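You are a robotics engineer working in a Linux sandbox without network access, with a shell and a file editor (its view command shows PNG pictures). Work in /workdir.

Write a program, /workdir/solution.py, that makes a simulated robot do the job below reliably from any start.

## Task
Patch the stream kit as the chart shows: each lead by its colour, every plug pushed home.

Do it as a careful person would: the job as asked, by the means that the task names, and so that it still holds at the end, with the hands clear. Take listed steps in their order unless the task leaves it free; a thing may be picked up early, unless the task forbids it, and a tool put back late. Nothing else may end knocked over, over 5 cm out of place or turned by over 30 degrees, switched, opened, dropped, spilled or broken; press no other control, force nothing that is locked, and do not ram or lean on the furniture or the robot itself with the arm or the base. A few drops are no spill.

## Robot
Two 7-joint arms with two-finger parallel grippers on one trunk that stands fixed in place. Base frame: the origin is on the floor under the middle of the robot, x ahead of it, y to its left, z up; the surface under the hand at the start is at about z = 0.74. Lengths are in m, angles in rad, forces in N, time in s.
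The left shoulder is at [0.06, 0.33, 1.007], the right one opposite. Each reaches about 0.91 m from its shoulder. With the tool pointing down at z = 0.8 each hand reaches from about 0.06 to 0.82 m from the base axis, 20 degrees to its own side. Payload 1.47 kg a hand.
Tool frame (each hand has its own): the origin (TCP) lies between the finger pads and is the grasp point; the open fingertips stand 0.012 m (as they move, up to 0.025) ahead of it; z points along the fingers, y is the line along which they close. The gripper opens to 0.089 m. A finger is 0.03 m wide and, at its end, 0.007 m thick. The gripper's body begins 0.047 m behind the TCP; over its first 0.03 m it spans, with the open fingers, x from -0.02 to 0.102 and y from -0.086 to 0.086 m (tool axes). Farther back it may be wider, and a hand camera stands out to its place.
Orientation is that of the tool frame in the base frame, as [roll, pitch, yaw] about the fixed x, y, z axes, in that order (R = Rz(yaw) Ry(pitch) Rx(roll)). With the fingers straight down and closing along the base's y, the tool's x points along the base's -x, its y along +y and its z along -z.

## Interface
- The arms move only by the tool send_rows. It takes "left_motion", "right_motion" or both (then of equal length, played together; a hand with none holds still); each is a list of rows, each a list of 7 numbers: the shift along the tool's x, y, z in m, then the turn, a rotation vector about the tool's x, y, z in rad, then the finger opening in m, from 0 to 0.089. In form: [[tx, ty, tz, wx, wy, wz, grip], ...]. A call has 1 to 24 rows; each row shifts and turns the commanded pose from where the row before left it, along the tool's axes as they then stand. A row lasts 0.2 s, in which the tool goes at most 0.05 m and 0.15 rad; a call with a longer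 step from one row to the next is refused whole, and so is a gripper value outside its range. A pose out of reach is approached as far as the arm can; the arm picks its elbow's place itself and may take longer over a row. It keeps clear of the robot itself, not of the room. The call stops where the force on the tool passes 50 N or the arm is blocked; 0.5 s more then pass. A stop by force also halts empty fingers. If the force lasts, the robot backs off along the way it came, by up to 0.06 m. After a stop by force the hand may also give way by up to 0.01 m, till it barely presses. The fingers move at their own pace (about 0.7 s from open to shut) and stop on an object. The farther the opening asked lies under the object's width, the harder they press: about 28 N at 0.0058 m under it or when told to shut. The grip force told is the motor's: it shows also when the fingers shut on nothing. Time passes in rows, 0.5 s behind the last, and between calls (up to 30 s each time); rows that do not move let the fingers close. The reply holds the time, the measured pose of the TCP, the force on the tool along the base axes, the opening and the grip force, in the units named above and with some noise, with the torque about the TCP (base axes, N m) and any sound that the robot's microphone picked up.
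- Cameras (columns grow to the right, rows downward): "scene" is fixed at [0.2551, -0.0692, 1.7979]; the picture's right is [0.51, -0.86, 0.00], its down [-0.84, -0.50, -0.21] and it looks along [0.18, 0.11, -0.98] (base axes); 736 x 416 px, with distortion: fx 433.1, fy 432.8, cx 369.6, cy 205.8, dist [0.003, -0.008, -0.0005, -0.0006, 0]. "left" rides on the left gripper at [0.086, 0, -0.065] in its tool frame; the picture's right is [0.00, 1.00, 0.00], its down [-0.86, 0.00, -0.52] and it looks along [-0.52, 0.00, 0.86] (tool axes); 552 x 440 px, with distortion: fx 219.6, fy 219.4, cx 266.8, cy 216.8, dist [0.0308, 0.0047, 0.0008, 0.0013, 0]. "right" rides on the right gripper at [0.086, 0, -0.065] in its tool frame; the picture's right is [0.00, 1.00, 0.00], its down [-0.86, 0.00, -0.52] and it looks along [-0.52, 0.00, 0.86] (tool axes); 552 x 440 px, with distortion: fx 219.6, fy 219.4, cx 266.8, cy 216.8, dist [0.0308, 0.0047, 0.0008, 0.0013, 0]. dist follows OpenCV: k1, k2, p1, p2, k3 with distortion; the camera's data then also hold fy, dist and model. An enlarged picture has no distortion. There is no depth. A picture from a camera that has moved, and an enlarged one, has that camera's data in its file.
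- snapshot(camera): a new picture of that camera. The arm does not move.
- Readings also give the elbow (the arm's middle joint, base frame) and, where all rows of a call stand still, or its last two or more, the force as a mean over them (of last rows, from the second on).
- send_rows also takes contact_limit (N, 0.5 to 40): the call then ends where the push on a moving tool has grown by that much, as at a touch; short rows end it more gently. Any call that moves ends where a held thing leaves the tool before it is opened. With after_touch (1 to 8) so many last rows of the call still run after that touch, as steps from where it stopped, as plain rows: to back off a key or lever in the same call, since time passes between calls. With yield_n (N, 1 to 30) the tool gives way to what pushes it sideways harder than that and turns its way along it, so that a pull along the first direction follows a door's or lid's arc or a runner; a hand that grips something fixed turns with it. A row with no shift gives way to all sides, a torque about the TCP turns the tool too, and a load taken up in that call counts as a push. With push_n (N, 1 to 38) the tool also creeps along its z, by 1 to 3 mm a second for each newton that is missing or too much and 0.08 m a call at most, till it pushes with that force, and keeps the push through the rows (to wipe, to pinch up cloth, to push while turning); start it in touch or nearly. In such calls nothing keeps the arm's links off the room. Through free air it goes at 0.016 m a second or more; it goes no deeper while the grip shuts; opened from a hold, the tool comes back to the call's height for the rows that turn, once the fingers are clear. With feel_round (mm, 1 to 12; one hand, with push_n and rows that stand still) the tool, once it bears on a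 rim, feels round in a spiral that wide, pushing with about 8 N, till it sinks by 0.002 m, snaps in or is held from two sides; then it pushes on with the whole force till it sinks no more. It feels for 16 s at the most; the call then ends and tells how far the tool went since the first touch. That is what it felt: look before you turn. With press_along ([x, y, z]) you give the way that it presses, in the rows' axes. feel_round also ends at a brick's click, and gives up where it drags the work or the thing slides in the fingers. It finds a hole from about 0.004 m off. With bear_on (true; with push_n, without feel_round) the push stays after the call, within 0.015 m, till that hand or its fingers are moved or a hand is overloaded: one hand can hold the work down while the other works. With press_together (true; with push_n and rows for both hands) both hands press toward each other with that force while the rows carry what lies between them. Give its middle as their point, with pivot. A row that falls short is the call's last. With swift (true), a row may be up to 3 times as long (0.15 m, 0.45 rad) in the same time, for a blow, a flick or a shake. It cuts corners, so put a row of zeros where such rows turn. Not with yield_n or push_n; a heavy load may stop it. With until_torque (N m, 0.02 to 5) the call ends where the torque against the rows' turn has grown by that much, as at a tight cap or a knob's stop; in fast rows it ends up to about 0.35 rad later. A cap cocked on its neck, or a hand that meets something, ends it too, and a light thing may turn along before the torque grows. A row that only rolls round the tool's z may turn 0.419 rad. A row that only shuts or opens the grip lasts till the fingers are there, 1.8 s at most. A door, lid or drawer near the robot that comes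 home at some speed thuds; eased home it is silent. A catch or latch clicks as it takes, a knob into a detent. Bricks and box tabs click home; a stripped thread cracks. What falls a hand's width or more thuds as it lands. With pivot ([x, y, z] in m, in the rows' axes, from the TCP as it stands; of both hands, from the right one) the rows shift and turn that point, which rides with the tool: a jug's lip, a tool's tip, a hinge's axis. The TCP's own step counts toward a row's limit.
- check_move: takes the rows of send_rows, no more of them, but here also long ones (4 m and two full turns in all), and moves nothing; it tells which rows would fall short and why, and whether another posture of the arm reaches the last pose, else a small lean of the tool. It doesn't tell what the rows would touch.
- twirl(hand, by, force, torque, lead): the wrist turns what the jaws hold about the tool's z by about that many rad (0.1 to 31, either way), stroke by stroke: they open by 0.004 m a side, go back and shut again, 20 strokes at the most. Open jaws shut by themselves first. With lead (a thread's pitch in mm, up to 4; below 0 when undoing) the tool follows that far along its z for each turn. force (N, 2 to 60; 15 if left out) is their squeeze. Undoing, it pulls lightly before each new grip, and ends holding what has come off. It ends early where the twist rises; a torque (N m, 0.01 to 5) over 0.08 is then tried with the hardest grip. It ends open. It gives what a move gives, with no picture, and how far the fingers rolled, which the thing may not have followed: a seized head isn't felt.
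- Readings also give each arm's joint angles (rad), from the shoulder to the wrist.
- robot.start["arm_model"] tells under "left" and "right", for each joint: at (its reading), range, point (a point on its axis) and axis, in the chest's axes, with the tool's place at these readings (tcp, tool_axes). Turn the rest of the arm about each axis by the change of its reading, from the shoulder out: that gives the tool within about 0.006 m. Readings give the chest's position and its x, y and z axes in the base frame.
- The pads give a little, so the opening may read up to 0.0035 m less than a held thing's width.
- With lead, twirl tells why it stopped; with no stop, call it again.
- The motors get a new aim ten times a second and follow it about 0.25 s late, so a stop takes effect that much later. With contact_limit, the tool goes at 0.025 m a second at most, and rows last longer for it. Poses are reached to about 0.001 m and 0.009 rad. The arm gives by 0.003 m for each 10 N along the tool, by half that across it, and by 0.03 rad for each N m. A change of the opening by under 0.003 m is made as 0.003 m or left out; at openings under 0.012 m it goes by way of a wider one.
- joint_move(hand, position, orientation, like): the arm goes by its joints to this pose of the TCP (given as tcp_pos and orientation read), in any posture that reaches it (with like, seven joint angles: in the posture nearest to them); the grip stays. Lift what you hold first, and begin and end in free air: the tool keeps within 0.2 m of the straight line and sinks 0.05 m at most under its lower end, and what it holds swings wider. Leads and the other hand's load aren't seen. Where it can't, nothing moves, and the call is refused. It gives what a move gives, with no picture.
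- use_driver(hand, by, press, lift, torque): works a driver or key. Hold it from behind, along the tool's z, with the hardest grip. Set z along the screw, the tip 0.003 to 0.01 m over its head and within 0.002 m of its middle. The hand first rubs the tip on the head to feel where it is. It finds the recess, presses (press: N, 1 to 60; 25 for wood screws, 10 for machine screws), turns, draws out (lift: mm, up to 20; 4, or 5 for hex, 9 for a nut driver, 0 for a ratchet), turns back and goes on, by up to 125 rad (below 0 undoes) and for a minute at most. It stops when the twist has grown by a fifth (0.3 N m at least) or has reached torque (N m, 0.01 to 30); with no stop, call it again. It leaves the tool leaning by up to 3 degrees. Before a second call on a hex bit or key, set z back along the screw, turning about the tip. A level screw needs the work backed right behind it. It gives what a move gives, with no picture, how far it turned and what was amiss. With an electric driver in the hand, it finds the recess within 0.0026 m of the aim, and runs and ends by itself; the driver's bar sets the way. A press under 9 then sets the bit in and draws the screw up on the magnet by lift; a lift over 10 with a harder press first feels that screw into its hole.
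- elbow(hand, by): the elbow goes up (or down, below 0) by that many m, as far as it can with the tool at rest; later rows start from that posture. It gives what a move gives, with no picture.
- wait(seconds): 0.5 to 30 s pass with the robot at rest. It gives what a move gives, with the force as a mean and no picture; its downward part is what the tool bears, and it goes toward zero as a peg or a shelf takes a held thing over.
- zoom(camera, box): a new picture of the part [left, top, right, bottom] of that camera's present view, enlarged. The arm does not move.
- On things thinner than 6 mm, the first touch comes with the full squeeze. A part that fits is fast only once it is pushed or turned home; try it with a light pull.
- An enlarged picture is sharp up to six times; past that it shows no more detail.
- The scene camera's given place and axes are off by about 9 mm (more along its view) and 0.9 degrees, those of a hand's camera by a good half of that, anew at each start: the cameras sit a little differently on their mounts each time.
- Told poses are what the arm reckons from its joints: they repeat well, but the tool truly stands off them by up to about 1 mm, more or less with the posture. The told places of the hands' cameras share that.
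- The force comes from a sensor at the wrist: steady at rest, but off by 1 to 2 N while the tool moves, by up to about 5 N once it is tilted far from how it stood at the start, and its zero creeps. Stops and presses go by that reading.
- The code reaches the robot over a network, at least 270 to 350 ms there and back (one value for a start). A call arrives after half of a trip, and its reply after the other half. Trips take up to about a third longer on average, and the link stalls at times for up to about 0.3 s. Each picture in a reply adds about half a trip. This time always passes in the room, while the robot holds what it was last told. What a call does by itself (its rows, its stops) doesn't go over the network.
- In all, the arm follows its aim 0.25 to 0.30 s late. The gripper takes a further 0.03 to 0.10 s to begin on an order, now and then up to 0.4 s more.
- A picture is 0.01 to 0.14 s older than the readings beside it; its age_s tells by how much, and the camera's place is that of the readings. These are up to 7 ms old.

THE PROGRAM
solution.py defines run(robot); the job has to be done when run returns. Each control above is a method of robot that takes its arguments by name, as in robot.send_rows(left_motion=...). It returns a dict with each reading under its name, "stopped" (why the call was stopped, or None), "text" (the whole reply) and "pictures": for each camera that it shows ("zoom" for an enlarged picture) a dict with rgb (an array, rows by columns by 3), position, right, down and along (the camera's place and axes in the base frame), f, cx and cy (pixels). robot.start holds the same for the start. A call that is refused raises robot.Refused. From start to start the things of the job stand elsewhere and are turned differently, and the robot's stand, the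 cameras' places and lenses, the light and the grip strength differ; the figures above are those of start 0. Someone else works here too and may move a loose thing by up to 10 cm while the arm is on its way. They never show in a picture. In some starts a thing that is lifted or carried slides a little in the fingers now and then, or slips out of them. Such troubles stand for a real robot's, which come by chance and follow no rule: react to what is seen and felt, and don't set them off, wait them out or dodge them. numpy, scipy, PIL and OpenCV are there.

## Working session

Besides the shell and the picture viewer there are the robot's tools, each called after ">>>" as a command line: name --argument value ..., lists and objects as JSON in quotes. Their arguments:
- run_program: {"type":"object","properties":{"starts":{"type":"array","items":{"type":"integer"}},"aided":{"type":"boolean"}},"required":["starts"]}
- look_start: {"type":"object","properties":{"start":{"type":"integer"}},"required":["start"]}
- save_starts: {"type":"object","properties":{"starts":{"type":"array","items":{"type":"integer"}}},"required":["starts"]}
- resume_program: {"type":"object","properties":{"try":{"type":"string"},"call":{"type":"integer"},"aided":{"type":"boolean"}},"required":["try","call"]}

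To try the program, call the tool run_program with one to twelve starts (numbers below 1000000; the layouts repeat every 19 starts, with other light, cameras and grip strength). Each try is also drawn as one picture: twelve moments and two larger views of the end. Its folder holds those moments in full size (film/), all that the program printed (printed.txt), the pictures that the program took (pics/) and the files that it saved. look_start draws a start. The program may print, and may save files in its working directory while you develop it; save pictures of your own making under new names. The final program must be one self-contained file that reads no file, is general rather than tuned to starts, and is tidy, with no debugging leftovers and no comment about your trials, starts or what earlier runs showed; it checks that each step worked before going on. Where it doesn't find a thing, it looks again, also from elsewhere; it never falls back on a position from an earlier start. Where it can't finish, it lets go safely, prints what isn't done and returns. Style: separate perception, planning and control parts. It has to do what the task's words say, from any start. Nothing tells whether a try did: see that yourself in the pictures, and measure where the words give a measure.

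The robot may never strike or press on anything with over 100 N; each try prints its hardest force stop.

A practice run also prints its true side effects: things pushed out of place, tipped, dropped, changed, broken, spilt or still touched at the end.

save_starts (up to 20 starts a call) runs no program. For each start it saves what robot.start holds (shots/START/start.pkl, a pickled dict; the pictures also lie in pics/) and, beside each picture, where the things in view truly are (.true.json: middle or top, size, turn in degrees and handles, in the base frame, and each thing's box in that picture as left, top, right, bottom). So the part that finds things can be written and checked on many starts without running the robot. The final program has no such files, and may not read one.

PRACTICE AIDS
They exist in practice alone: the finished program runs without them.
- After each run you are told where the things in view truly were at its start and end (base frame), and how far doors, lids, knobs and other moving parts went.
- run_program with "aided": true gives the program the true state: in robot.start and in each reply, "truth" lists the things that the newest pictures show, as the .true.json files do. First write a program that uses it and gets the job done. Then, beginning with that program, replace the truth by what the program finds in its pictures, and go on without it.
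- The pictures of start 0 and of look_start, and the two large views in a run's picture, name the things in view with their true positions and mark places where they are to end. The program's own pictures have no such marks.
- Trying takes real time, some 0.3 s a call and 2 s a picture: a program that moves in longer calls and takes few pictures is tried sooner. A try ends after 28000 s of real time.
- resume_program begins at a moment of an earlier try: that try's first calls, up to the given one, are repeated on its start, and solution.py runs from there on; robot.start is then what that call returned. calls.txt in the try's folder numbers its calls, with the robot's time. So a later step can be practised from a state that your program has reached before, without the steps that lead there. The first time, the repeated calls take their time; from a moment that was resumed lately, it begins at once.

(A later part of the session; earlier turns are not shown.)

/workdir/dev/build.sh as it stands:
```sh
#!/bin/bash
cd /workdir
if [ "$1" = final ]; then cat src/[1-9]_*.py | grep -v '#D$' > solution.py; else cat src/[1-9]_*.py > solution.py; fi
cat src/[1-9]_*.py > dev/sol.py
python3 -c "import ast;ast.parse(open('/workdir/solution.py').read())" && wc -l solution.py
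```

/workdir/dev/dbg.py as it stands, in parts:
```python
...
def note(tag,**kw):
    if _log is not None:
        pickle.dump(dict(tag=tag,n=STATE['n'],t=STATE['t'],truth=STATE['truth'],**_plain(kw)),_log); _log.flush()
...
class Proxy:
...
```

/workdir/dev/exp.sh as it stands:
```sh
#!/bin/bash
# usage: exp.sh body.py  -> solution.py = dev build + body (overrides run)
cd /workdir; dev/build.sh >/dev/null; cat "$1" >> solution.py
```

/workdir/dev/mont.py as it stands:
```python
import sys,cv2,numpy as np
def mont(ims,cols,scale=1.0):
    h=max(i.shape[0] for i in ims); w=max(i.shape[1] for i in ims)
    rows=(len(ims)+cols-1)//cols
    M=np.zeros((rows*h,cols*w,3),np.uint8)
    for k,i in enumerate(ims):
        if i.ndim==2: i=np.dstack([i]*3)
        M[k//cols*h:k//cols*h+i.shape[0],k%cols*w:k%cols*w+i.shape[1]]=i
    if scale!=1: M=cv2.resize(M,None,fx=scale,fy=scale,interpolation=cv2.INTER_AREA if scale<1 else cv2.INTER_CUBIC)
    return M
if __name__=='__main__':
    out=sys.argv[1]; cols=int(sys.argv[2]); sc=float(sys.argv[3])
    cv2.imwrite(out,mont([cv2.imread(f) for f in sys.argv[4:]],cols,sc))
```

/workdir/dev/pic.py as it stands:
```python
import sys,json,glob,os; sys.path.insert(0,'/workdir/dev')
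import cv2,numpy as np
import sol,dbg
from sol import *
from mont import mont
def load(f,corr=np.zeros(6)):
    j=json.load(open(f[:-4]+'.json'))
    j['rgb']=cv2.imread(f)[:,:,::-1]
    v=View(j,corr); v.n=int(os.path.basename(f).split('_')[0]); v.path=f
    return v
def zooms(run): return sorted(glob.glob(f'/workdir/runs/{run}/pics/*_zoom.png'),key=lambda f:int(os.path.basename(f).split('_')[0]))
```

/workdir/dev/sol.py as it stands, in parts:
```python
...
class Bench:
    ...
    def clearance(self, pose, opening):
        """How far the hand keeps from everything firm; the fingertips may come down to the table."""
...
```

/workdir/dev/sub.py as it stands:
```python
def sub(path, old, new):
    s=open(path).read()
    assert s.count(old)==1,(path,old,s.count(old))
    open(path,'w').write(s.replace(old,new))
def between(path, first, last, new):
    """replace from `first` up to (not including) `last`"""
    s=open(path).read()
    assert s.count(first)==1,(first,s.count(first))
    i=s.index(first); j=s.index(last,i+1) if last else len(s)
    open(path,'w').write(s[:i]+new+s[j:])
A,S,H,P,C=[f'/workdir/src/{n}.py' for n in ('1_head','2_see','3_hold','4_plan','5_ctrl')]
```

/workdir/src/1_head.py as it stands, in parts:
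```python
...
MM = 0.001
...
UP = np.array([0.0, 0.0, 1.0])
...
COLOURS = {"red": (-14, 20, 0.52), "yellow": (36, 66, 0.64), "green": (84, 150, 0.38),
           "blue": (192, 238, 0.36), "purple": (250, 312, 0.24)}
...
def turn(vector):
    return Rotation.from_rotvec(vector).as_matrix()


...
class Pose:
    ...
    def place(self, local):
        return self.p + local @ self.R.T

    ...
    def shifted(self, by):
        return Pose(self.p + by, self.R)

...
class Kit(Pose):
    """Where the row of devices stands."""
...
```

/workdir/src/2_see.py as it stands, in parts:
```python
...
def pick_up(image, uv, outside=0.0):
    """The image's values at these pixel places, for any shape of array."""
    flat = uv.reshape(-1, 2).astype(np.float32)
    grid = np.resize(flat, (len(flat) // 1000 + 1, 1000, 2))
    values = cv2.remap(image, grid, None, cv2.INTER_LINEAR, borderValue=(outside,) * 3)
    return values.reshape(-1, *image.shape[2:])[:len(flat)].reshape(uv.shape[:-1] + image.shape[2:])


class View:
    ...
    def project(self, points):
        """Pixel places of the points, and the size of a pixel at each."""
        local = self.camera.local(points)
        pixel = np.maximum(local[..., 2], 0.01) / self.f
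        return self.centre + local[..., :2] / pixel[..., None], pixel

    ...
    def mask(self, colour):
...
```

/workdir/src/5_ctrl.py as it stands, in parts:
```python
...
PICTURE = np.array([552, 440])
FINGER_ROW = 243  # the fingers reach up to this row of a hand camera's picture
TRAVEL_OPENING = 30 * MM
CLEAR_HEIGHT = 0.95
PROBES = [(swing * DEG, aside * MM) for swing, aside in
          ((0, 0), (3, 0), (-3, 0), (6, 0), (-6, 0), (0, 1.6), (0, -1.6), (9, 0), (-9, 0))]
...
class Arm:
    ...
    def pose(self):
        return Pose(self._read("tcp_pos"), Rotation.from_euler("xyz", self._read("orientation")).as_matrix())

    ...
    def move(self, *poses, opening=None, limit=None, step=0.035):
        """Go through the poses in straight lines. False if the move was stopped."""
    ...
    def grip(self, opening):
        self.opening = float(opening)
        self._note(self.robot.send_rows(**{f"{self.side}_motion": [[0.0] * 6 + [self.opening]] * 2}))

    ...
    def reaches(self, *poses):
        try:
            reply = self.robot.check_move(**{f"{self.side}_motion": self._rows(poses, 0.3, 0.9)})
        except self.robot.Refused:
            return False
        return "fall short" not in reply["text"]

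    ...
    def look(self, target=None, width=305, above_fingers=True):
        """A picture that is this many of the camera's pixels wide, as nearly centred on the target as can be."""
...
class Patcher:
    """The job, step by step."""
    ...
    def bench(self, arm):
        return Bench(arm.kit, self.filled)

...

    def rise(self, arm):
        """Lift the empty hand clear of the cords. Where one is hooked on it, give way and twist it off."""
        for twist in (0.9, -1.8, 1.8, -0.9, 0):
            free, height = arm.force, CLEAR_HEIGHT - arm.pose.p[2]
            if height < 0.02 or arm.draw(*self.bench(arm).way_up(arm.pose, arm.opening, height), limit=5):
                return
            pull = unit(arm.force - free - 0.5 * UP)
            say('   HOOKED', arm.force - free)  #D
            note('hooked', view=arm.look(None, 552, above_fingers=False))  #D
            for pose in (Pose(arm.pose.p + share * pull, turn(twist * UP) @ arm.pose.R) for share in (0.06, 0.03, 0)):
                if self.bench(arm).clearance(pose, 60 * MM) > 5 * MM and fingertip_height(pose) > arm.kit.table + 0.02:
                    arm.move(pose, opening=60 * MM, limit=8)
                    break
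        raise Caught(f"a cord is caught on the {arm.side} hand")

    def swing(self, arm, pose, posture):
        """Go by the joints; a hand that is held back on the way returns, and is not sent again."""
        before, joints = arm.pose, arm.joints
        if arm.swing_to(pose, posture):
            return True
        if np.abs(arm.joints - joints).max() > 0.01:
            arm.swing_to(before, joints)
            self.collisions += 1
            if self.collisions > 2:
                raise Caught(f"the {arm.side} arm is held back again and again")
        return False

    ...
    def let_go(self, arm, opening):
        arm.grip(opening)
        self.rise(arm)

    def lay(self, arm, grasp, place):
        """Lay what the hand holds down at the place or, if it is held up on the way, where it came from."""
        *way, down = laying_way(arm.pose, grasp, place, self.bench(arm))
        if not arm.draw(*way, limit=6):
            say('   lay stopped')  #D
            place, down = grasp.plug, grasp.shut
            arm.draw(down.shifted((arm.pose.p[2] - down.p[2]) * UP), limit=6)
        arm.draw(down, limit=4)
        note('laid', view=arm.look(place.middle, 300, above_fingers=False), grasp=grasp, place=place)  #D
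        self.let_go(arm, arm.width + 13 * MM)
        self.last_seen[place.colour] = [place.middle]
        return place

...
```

View /workdir/v/a.png

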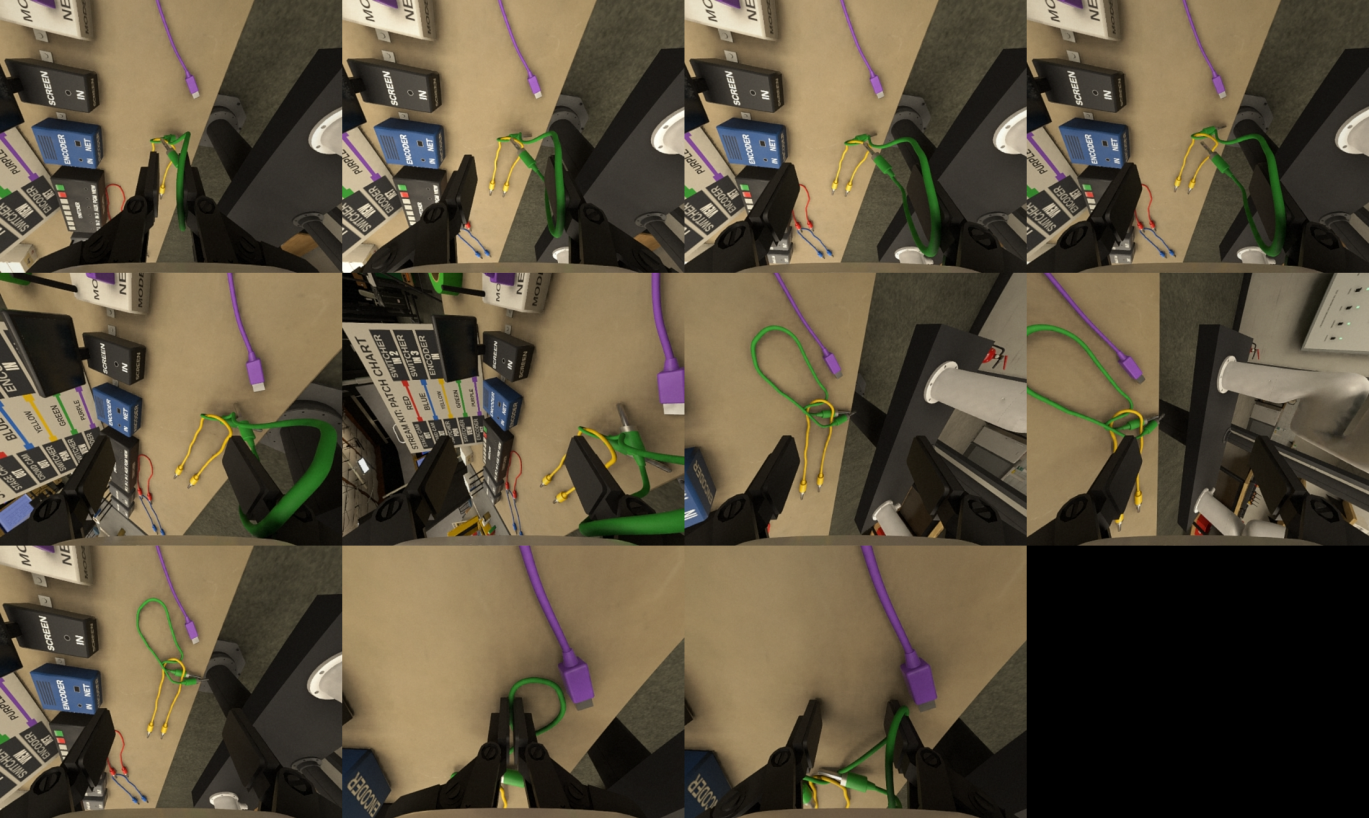

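```bash
cd /workdir; cat > /tmp/e2.py <<'EOF'
import sys; sys.path.insert(0,'/workdir/dev')
from sub import *
s=open(H).read().rstrip('\n')
open(H,'w').write(s+'''


def draped_finger(view, hand, opening):
    """Which finger, by its side of the tool's y, has a cord lying over its pad; 0 for neither."""
    pad = np.array(list(product(np.arange(-12, 13, 2), [opening / MM / 2 + 3.5], np.arange(-11, 22, 2)))) * MM
    leads = sum(view.mask(colour) for colour in COLOURS)
    covered = {side: pick_up(leads, view.project(hand.place(pad * [1, side, 1]))[0]).mean() for side in (-1, 1)}
    say('      covered', np.round(list(covered.values()), 2))  #D
    return max(covered, key=covered.get) if max(covered.values()) > 0.1 else 0

''')
EOF
python3 /tmp/e2.py; dev/build.sh; cat runs/026_start32/pics/168_right.json | head -c 900; echo; cat > /tmp/t1.py <<'EOF'
import sys; sys.path.insert(0,'/workdir/dev')
from pic import *
import rd
dbg.QUIET[0]=False
mount=None
for f in sorted(glob.glob('runs/02[6-9]_start32/pics/*right.png')):
    v=load(f); j=json.load(open(f[:-4]+'.json'))
    print(f,[k for k in j][:20]); break
EOF
python3 /tmp/t1.py; cat runs/026_start32/dbg.txt runs/028_start32/dbg.txt | cut -c1-150
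```

```text
1885 solution.py
{"position": [0.4618, -0.4129, 1.0142], "right": [-0.9861, -0.1662, -0.0005], "down": [-0.1425, 0.8442, 0.5167], "along": [-0.0855, 0.5095, -0.8562], "f": 219.6, "cx": 266.8, "cy": 216.8, "fy": 219.4, "dist": [0.0308, 0.0047, 0.0008, 0.0013, 0], "model": "radial", "age_s": 0.094}
runs/026_start32/pics/168_right.png ['position', 'right', 'down', 'along', 'f', 'cx', 'cy', 'fy', 'dist', 'model', 'age_s']
[  1  295.8]          . send_ r [0.4478, -0.3274, 0.9501] F [-0.2, -0.5, -0.7] w 0.0887 q [-0.06, -0.26, 0.06, 2.36, 0.02, 1.04, 1.4] 
[  2  295.8] open [ 0.4478 -0.3274  0.9501] [-0.2 -0.5 -0.7]
[  3  299.4]          . send_ r [0.4475, -0.3286, 0.8995] F [-0.6, -0.5, 0.0] w 0.0887 q [0.07, -0.43, -0.06, 2.87, 0.24, 0.21, 1.19] 
[  4  299.4] roll [ 0.4475 -0.3286  0.8995] [-0.6 -0.5  0. ]
[  5  301.9]          . send_ r [0.448, -0.3273, 0.8993] F [-0.6, -0.2, -0.2] w 0.0887 q [0.88, -0.43, -0.95, 3.1, 0.13, -0.59, 1.07] 
[  6  301.9] roll [ 0.448  -0.3273  0.8993] [-0.6 -0.2 -0.2]
[  7  305.8]          . send_ r [0.4481, -0.3278, 0.8999] F [-0.7, -0.6, -0.3] w 0.0887 q [-0.17, 0.21, 0.22, 1.97, -0.1, 1.46, 1.5] 
[  8  305.8] roll [ 0.4481 -0.3278  0.8999] [-0.7 -0.6 -0.3]
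[  9  308.1]          . send_ r [0.448, -0.3281, 0.8994] F [-0.3, -0.9, 0.1] w 0.0887 q [-0.1, 0.57, 0.2, 1.56, -0.15, 1.92, 1.54] 
[ 10  308.1] roll [ 0.448  -0.3281  0.8994] [-0.3 -0.9  0.1]
[ 11  311.7]          . send_ r [0.4477, -0.327, 0.9494] F [-1.0, -0.4, -0.4] w 0.0887 q [-0.18, -0.26, 0.17, 2.35, 0.05, 1.04, 1.37] 
[ 12  311.7] up [ 0.4477 -0.327   0.9494] [-1.  -0.4 -0.4]cat: runs/026_start32/dbg.txt: No such file or directory
```

```bash
cd /workdir; cat > /tmp/t1.py <<'EOF'
import sys; sys.path.insert(0,'/workdir/dev')
from pic import *
dbg.QUIET[0]=False
MR=np.column_stack([[0,1,0],[-0.857,0,-0.515],[-0.515,0,0.857]]); Mp=np.array([0.086,0,-0.065])
ims=[]
for f,w in [('026_start32/pics/168',.018),('026_start32/pics/171',.06),('026_start32/pics/173',.0887),('028_start32/pics/170',.0887),('028_start32/pics/172',.0887),('028_start32/pics/175',.0887),('028_start32/pics/177',.0887),('028_start32/pics/179',.0887),('028_start32/pics/181',.0887),('029_start32/pics/168',.055),('029_start32/pics/170',.055),('029_start32/pics/172',.055)]:
    v=load(f'runs/{f}_right.png'); R=v.told.R@MR.T; hand=Pose(v.told.p-R@Mp,R)
    print(f,draped_finger(v,hand,w))
    im=v.rgb[:,:,::-1].copy()
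    pad = np.array(list(product(np.arange(-12, 13, 4), [w / MM / 2 + 3.5], np.arange(-11, 22, 4)))) * MM
    for s in (-1,1):
        for uv in v.project(hand.place(pad*[1,s,1]))[0]: cv2.circle(im,tuple(uv.astype(int)),1,(0,0,255),-1)
    ims.append(im[200:])
cv2.imwrite('v/a.png',mont(ims,3,0.85))
EOF
python3 /tmp/t1.py
```

```text
      covered [0.   0.76]
026_start32/pics/168 1
      covered [0.  0.2]
026_start32/pics/171 1
      covered [0.   0.02]
026_start32/pics/173 0
      covered [0. 0.]
028_start32/pics/170 0
      covered [0.   0.13]
028_start32/pics/172 1
      covered [0.   0.02]
028_start32/pics/175 0
      covered [0. 0.]
028_start32/pics/177 0
      covered [0.01 0.  ]
028_start32/pics/179 0
      covered [0. 0.]
028_start32/pics/181 0
      covered [0.   0.43]
029_start32/pics/168 1
      covered [0.   0.42]
029_start32/pics/170 1
      covered [0. 0.]
029_start32/pics/172 0
```

View /workdir/v/a.png

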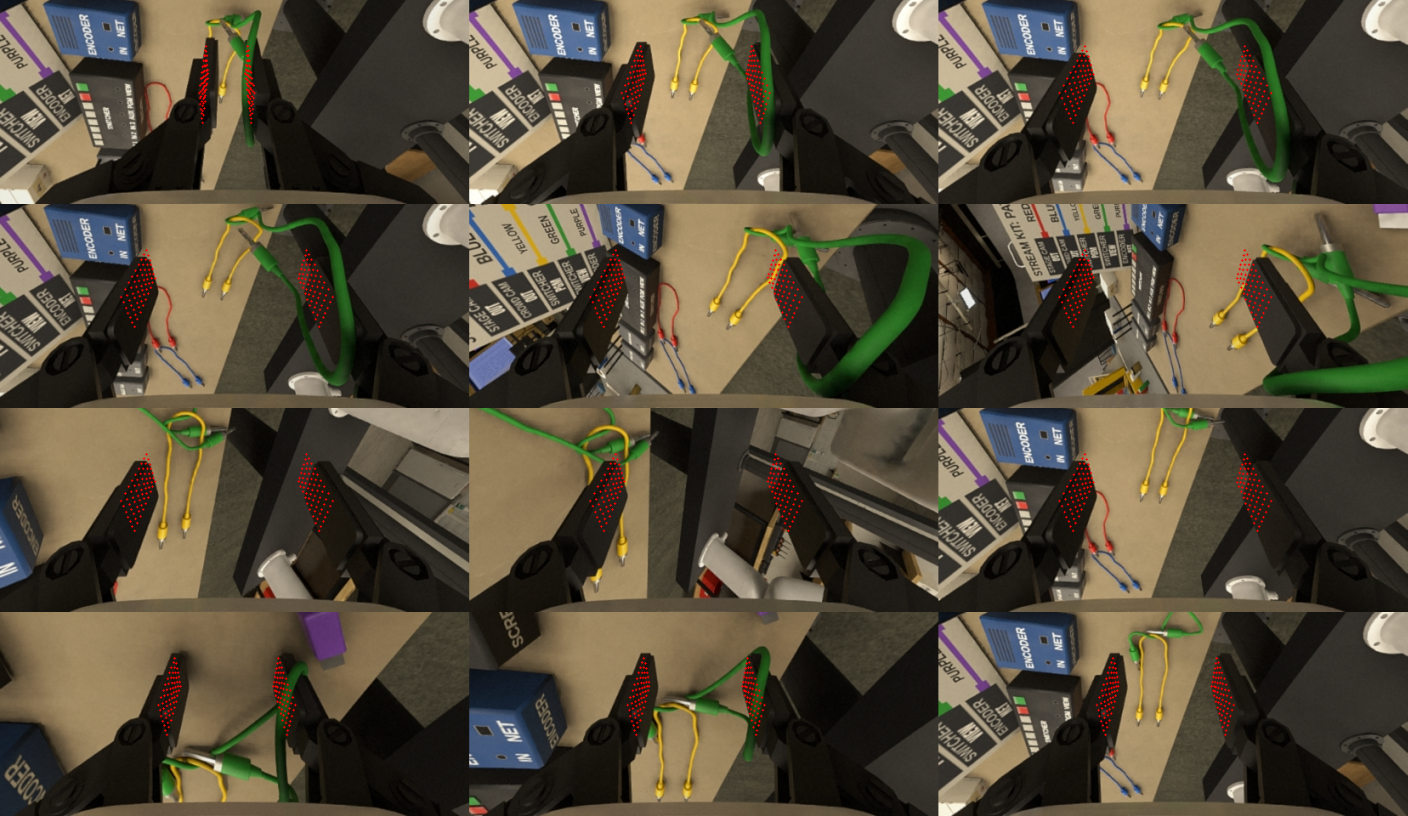

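```bash
cd /workdir; cat > /tmp/e3.py <<'EOF'
import sys; sys.path.insert(0,'/workdir/dev')
from sub import *
between(H,'def draped_finger(',None,'''def draped_finger(view, hand, opening):
    """Which finger, by its side of the tool's y, has a cord lying over it; 0 for neither."""
    g = opening / MM / 2
    finger = np.array([*product(range(-12, 13, 3), [g + 3.5], range(-11, 18, 2)),
                       *product(range(-6, 7, 3), [g + 8], range(-30, 8, 2))]) * MM
    leads = sum(view.mask(colour) for colour in COLOURS)
    covered = {side: pick_up(leads, view.project(hand.place(finger * [1, side, 1]))[0]).mean() for side in (-1, 1)}
    say('      covered', np.round(list(covered.values()), 2))  #D
    return max(covered, key=covered.get) if max(covered.values()) > 0.08 else 0

''')
sub(C,'''    def rise(self, arm):
        """Lift the empty hand clear of the cords. Where one is hooked on it, give way and twist it off."""''','''    def lift(self, arm):
        """Lift the empty hand. Where a cord holds it back, give way and twist the cord off."""''')
sub(C,'''    def swing(self, arm, pose, posture):''','''    def rise(self, arm):
        """Lift the empty hand clear of the cords. One that comes up on a finger is lowered again and tipped off."""
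        low = arm.pose
        for roll in (0.5, 0.9, 0.9, None):
            self.lift(arm)
            if arm.opening > TRAVEL_OPENING:
                arm.grip(TRAVEL_OPENING)
            view = arm.look(width=PICTURE[0], above_fingers=False)
            finger = draped_finger(view, arm.pose, arm.width)
            note('drape', view=view, hand=arm.pose, width=arm.width, finger=finger)  #D
            if not finger or roll is None:
                return
            say('   DRAPED', finger)  #D
            for height in (0.05, 0.08, 0.12):
                tipped = Pose(low.p + height * UP, low.R @ turn([-finger * roll, 0, 0]))
                if self.bench(arm).clearance(tipped, WIDEST_OPENING) > 5 * MM and arm.reaches(tipped):
                    arm.move(Pose(tipped.p, low.R), limit=5)
                    arm.move(tipped, opening=WIDEST_OPENING, limit=5)
                    break

    def swing(self, arm, pose, posture):''')
sub(C,'TRAVEL_OPENING = 30 * MM\n','TRAVEL_OPENING = 30 * MM\nWIDEST_OPENING = 88 * MM\n')
sub(C,'''        self.let_go(arm, arm.width + 13 * MM)
''','''        wide = (55 * MM, 40 * MM) if grasp.slack else ()  # a freed cord springs about
        roomy = (opening for opening in wide if self.bench(arm).clearance(arm.pose, opening) > 4 * MM)
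        self.let_go(arm, next(roomy, arm.width + 13 * MM))
''')
EOF
python3 /tmp/e3.py; sed -n 125,140p runs/025_start32/calls.txt
cat > /tmp/x3.py <<'EOF'

def run(robot):
    robot = Proxy(robot)
    import pickle
    s0 = pickle.load(open('/workdir/shots/32/start.pkl','rb'))
    readings = dict(robot.start)
    class R0:
        start = s0
    p = Patcher(R0)
    for a in p.arms.values():
        a.robot = robot; a.readings.update(readings); a.kit = Kit(np.array([0.612,-0.1783,0.785]), np.eye(3))
    arm = p.arms['right']; arm.opening = arm.width; p.active='right'
    say(arm.pose.p, arm.width)
    p.let_go(arm, 0.0176)
    arm.move(arm.pose.shifted(0.08*UP)); robot.snapshot(camera='right')
EOF
ls shots; dev/exp.sh /tmp/x3.py
```

```text
125 252.2 s check_move
126 258.3 s send_rows
127 260.0 s send_rows
128 261.8 s send_rows
129 263.0 s send_rows
130 270.3 s send_rows
131 275.7 s send_rows
132 284.0 s send_rows
133 285.6 s send_rows
134 293.9 s send_rows
135 298.4 s joint_move
136 298.6 s zoom
137 300.2 s joint_move
138 300.6 s zoom
139 302.6 s joint_move
140 303.0 s zoom
0
1
10
11
12
13
14
15
16
17
18
2
3
4
5
6
7
8
9
```

>>> save_starts --starts '[32]'

```text
shots/32: start.pkl, pics/000_scene.true.json, pics/000_right.true.json, pics/000_left.true.json
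```

>>> resume_program --try "025_start32" --call 132 --aided true

```text
start 32: the program ran to its end; ended at 314 s after 11 calls; force stops 0; side effects: none; picture: runs/032_start32/film.png
truly, at the start (base frame, m): red lead middle [0.553, 0.044, 0.743]; red plug middle [0.511, 0.169, 0.747], turned 35.0 degrees; red plug middle [0.554, 0.184, 0.747], turned 33.0 degrees; blue lead middle [0.502, 0.288, 0.743]; blue plug middle [0.414, 0.394, 0.747], turned 53.0 degrees; blue plug middle [0.453, 0.417, 0.747], turned 40.0 degrees; yellow lead middle [0.476, -0.113, 0.744]; yellow plug middle [0.407, 0.007, 0.747], turned -160.0 degrees; yellow plug middle [0.45, 0.022, 0.747], turned -160.0 degrees; green lead middle [0.515, -0.235, 0.745]; green plug middle [0.524, -0.143, 0.747], turned -159.0 degrees; green plug middle [0.536, -0.117, 0.747], turned -157.0 degrees; purple lead middle [0.442, -0.409, 0.743]; purple plug middle [0.402, -0.286, 0.747], turned -71.0 degrees; purple plug middle [0.447, -0.28, 0.747], turned -91.0 degrees; patch chart middle [0.839, -0.127, 0.873], turned -77.0 degrees
truly, at the end (base frame, m): red lead middle [0.553, 0.044, 0.743]; red plug middle [0.511, 0.169, 0.747], turned 35.0 degrees; red plug middle [0.554, 0.184, 0.747], turned 33.0 degrees; blue lead middle [0.502, 0.288, 0.743]; blue plug middle [0.414, 0.394, 0.747], turned 53.0 degrees; blue plug middle [0.453, 0.417, 0.747], turned 40.0 degrees; yellow lead middle [0.442, -0.187, 0.75]; yellow plug middle [0.411, -0.053, 0.748], turned -176.0 degrees; yellow plug middle [0.452, -0.05, 0.748], turned -179.0 degrees; green lead middle [0.443, -0.342, 0.764]; green plug middle [0.419, -0.256, 0.748], turned -86.0 degrees; green plug middle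 [0.434, -0.294, 0.748], turned 123.0 degrees; purple lead middle [0.529, -0.485, 0.783]; purple plug middle [0.408, -0.367, 0.747], turned 37.0 degrees; purple plug middle [0.612, -0.435, 0.799], turned -90.0 degrees
```

```bash
cd /workdir; cut -c1-170 runs/032_start32/dbg.txt; python3 dev/mont.py v/a.png 3 0.8 runs/032_start32/pics/*.png
```

```text
[  0    0.0] [ 0.4475 -0.3274  0.7671] 0.0032
[  1  285.6]          . send_ r [0.4475, -0.3274, 0.7659] F [-0.7, -0.5, 0.0] w 0.0172 q [-0.06, 0.15, 0.06, 2.55, -0.03, 0.44, 1.43] 
[  2  294.0]          . send_ r [0.4484, -0.3273, 0.9501] F [-0.2, -0.6, -0.8] w 0.0172 q [-0.06, -0.25, 0.06, 2.36, 0.02, 1.04, 1.4] 
[  3  294.0]       covered [0.   0.57]
[  3  294.0]    DRAPED 1
[  5  301.3]          . send_ r [0.4469, -0.3283, 0.816] F [-0.4, -0.8, -0.1] w 0.0172 q [-0.06, -0.0, 0.07, 2.54, -0.0, 0.61, 1.41] 
[  6  303.3]          . send_ r [0.4478, -0.3273, 0.8163] F [-0.5, -0.7, 0.1] w 0.0881 q [-0.02, 0.34, 0.07, 2.04, -0.09, 1.26, 1.5] 
[  7  309.8]          . send_ r [0.4471, -0.3272, 0.9503] F [-0.4, -1.2, 0.2] w 0.0881 q [-0.02, 0.16, 0.07, 1.88, -0.07, 1.6, 1.47] 
[  8  311.4]          . send_ r [0.447, -0.3271, 0.9502] F [-0.5, -0.7, -0.1] w 0.0296 q [-0.02, 0.16, 0.07, 1.88, -0.07, 1.6, 1.48] 
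[  9  311.4]       covered [0. 0.]
[ 10  313.7]          . send_ r [0.4472, -0.3275, 1.0301] F [-0.6, -0.8, -0.2] w 0.0296 q [-0.02, 0.12, 0.07, 1.7, -0.06, 1.82, 1.46] 
```

View /workdir/v/a.png

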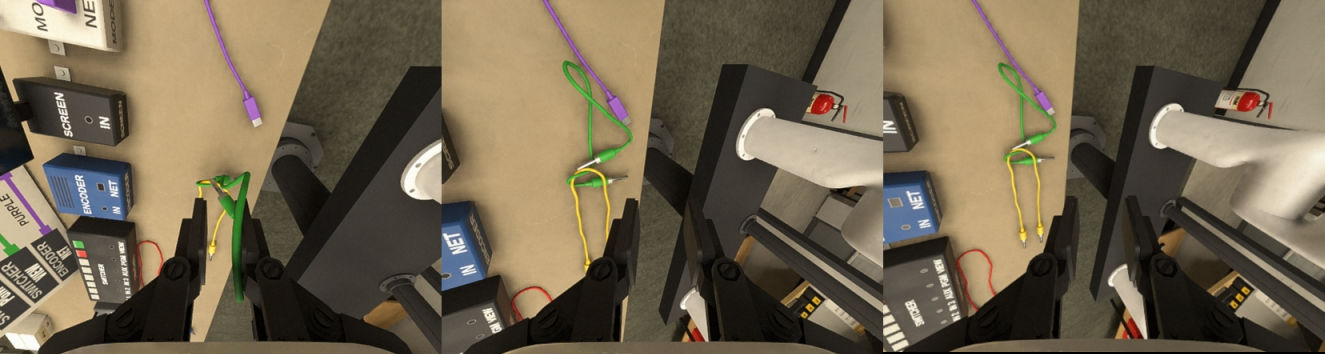

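```bash
cd /workdir; dev/build.sh
```

```text
1910 solution.py
```

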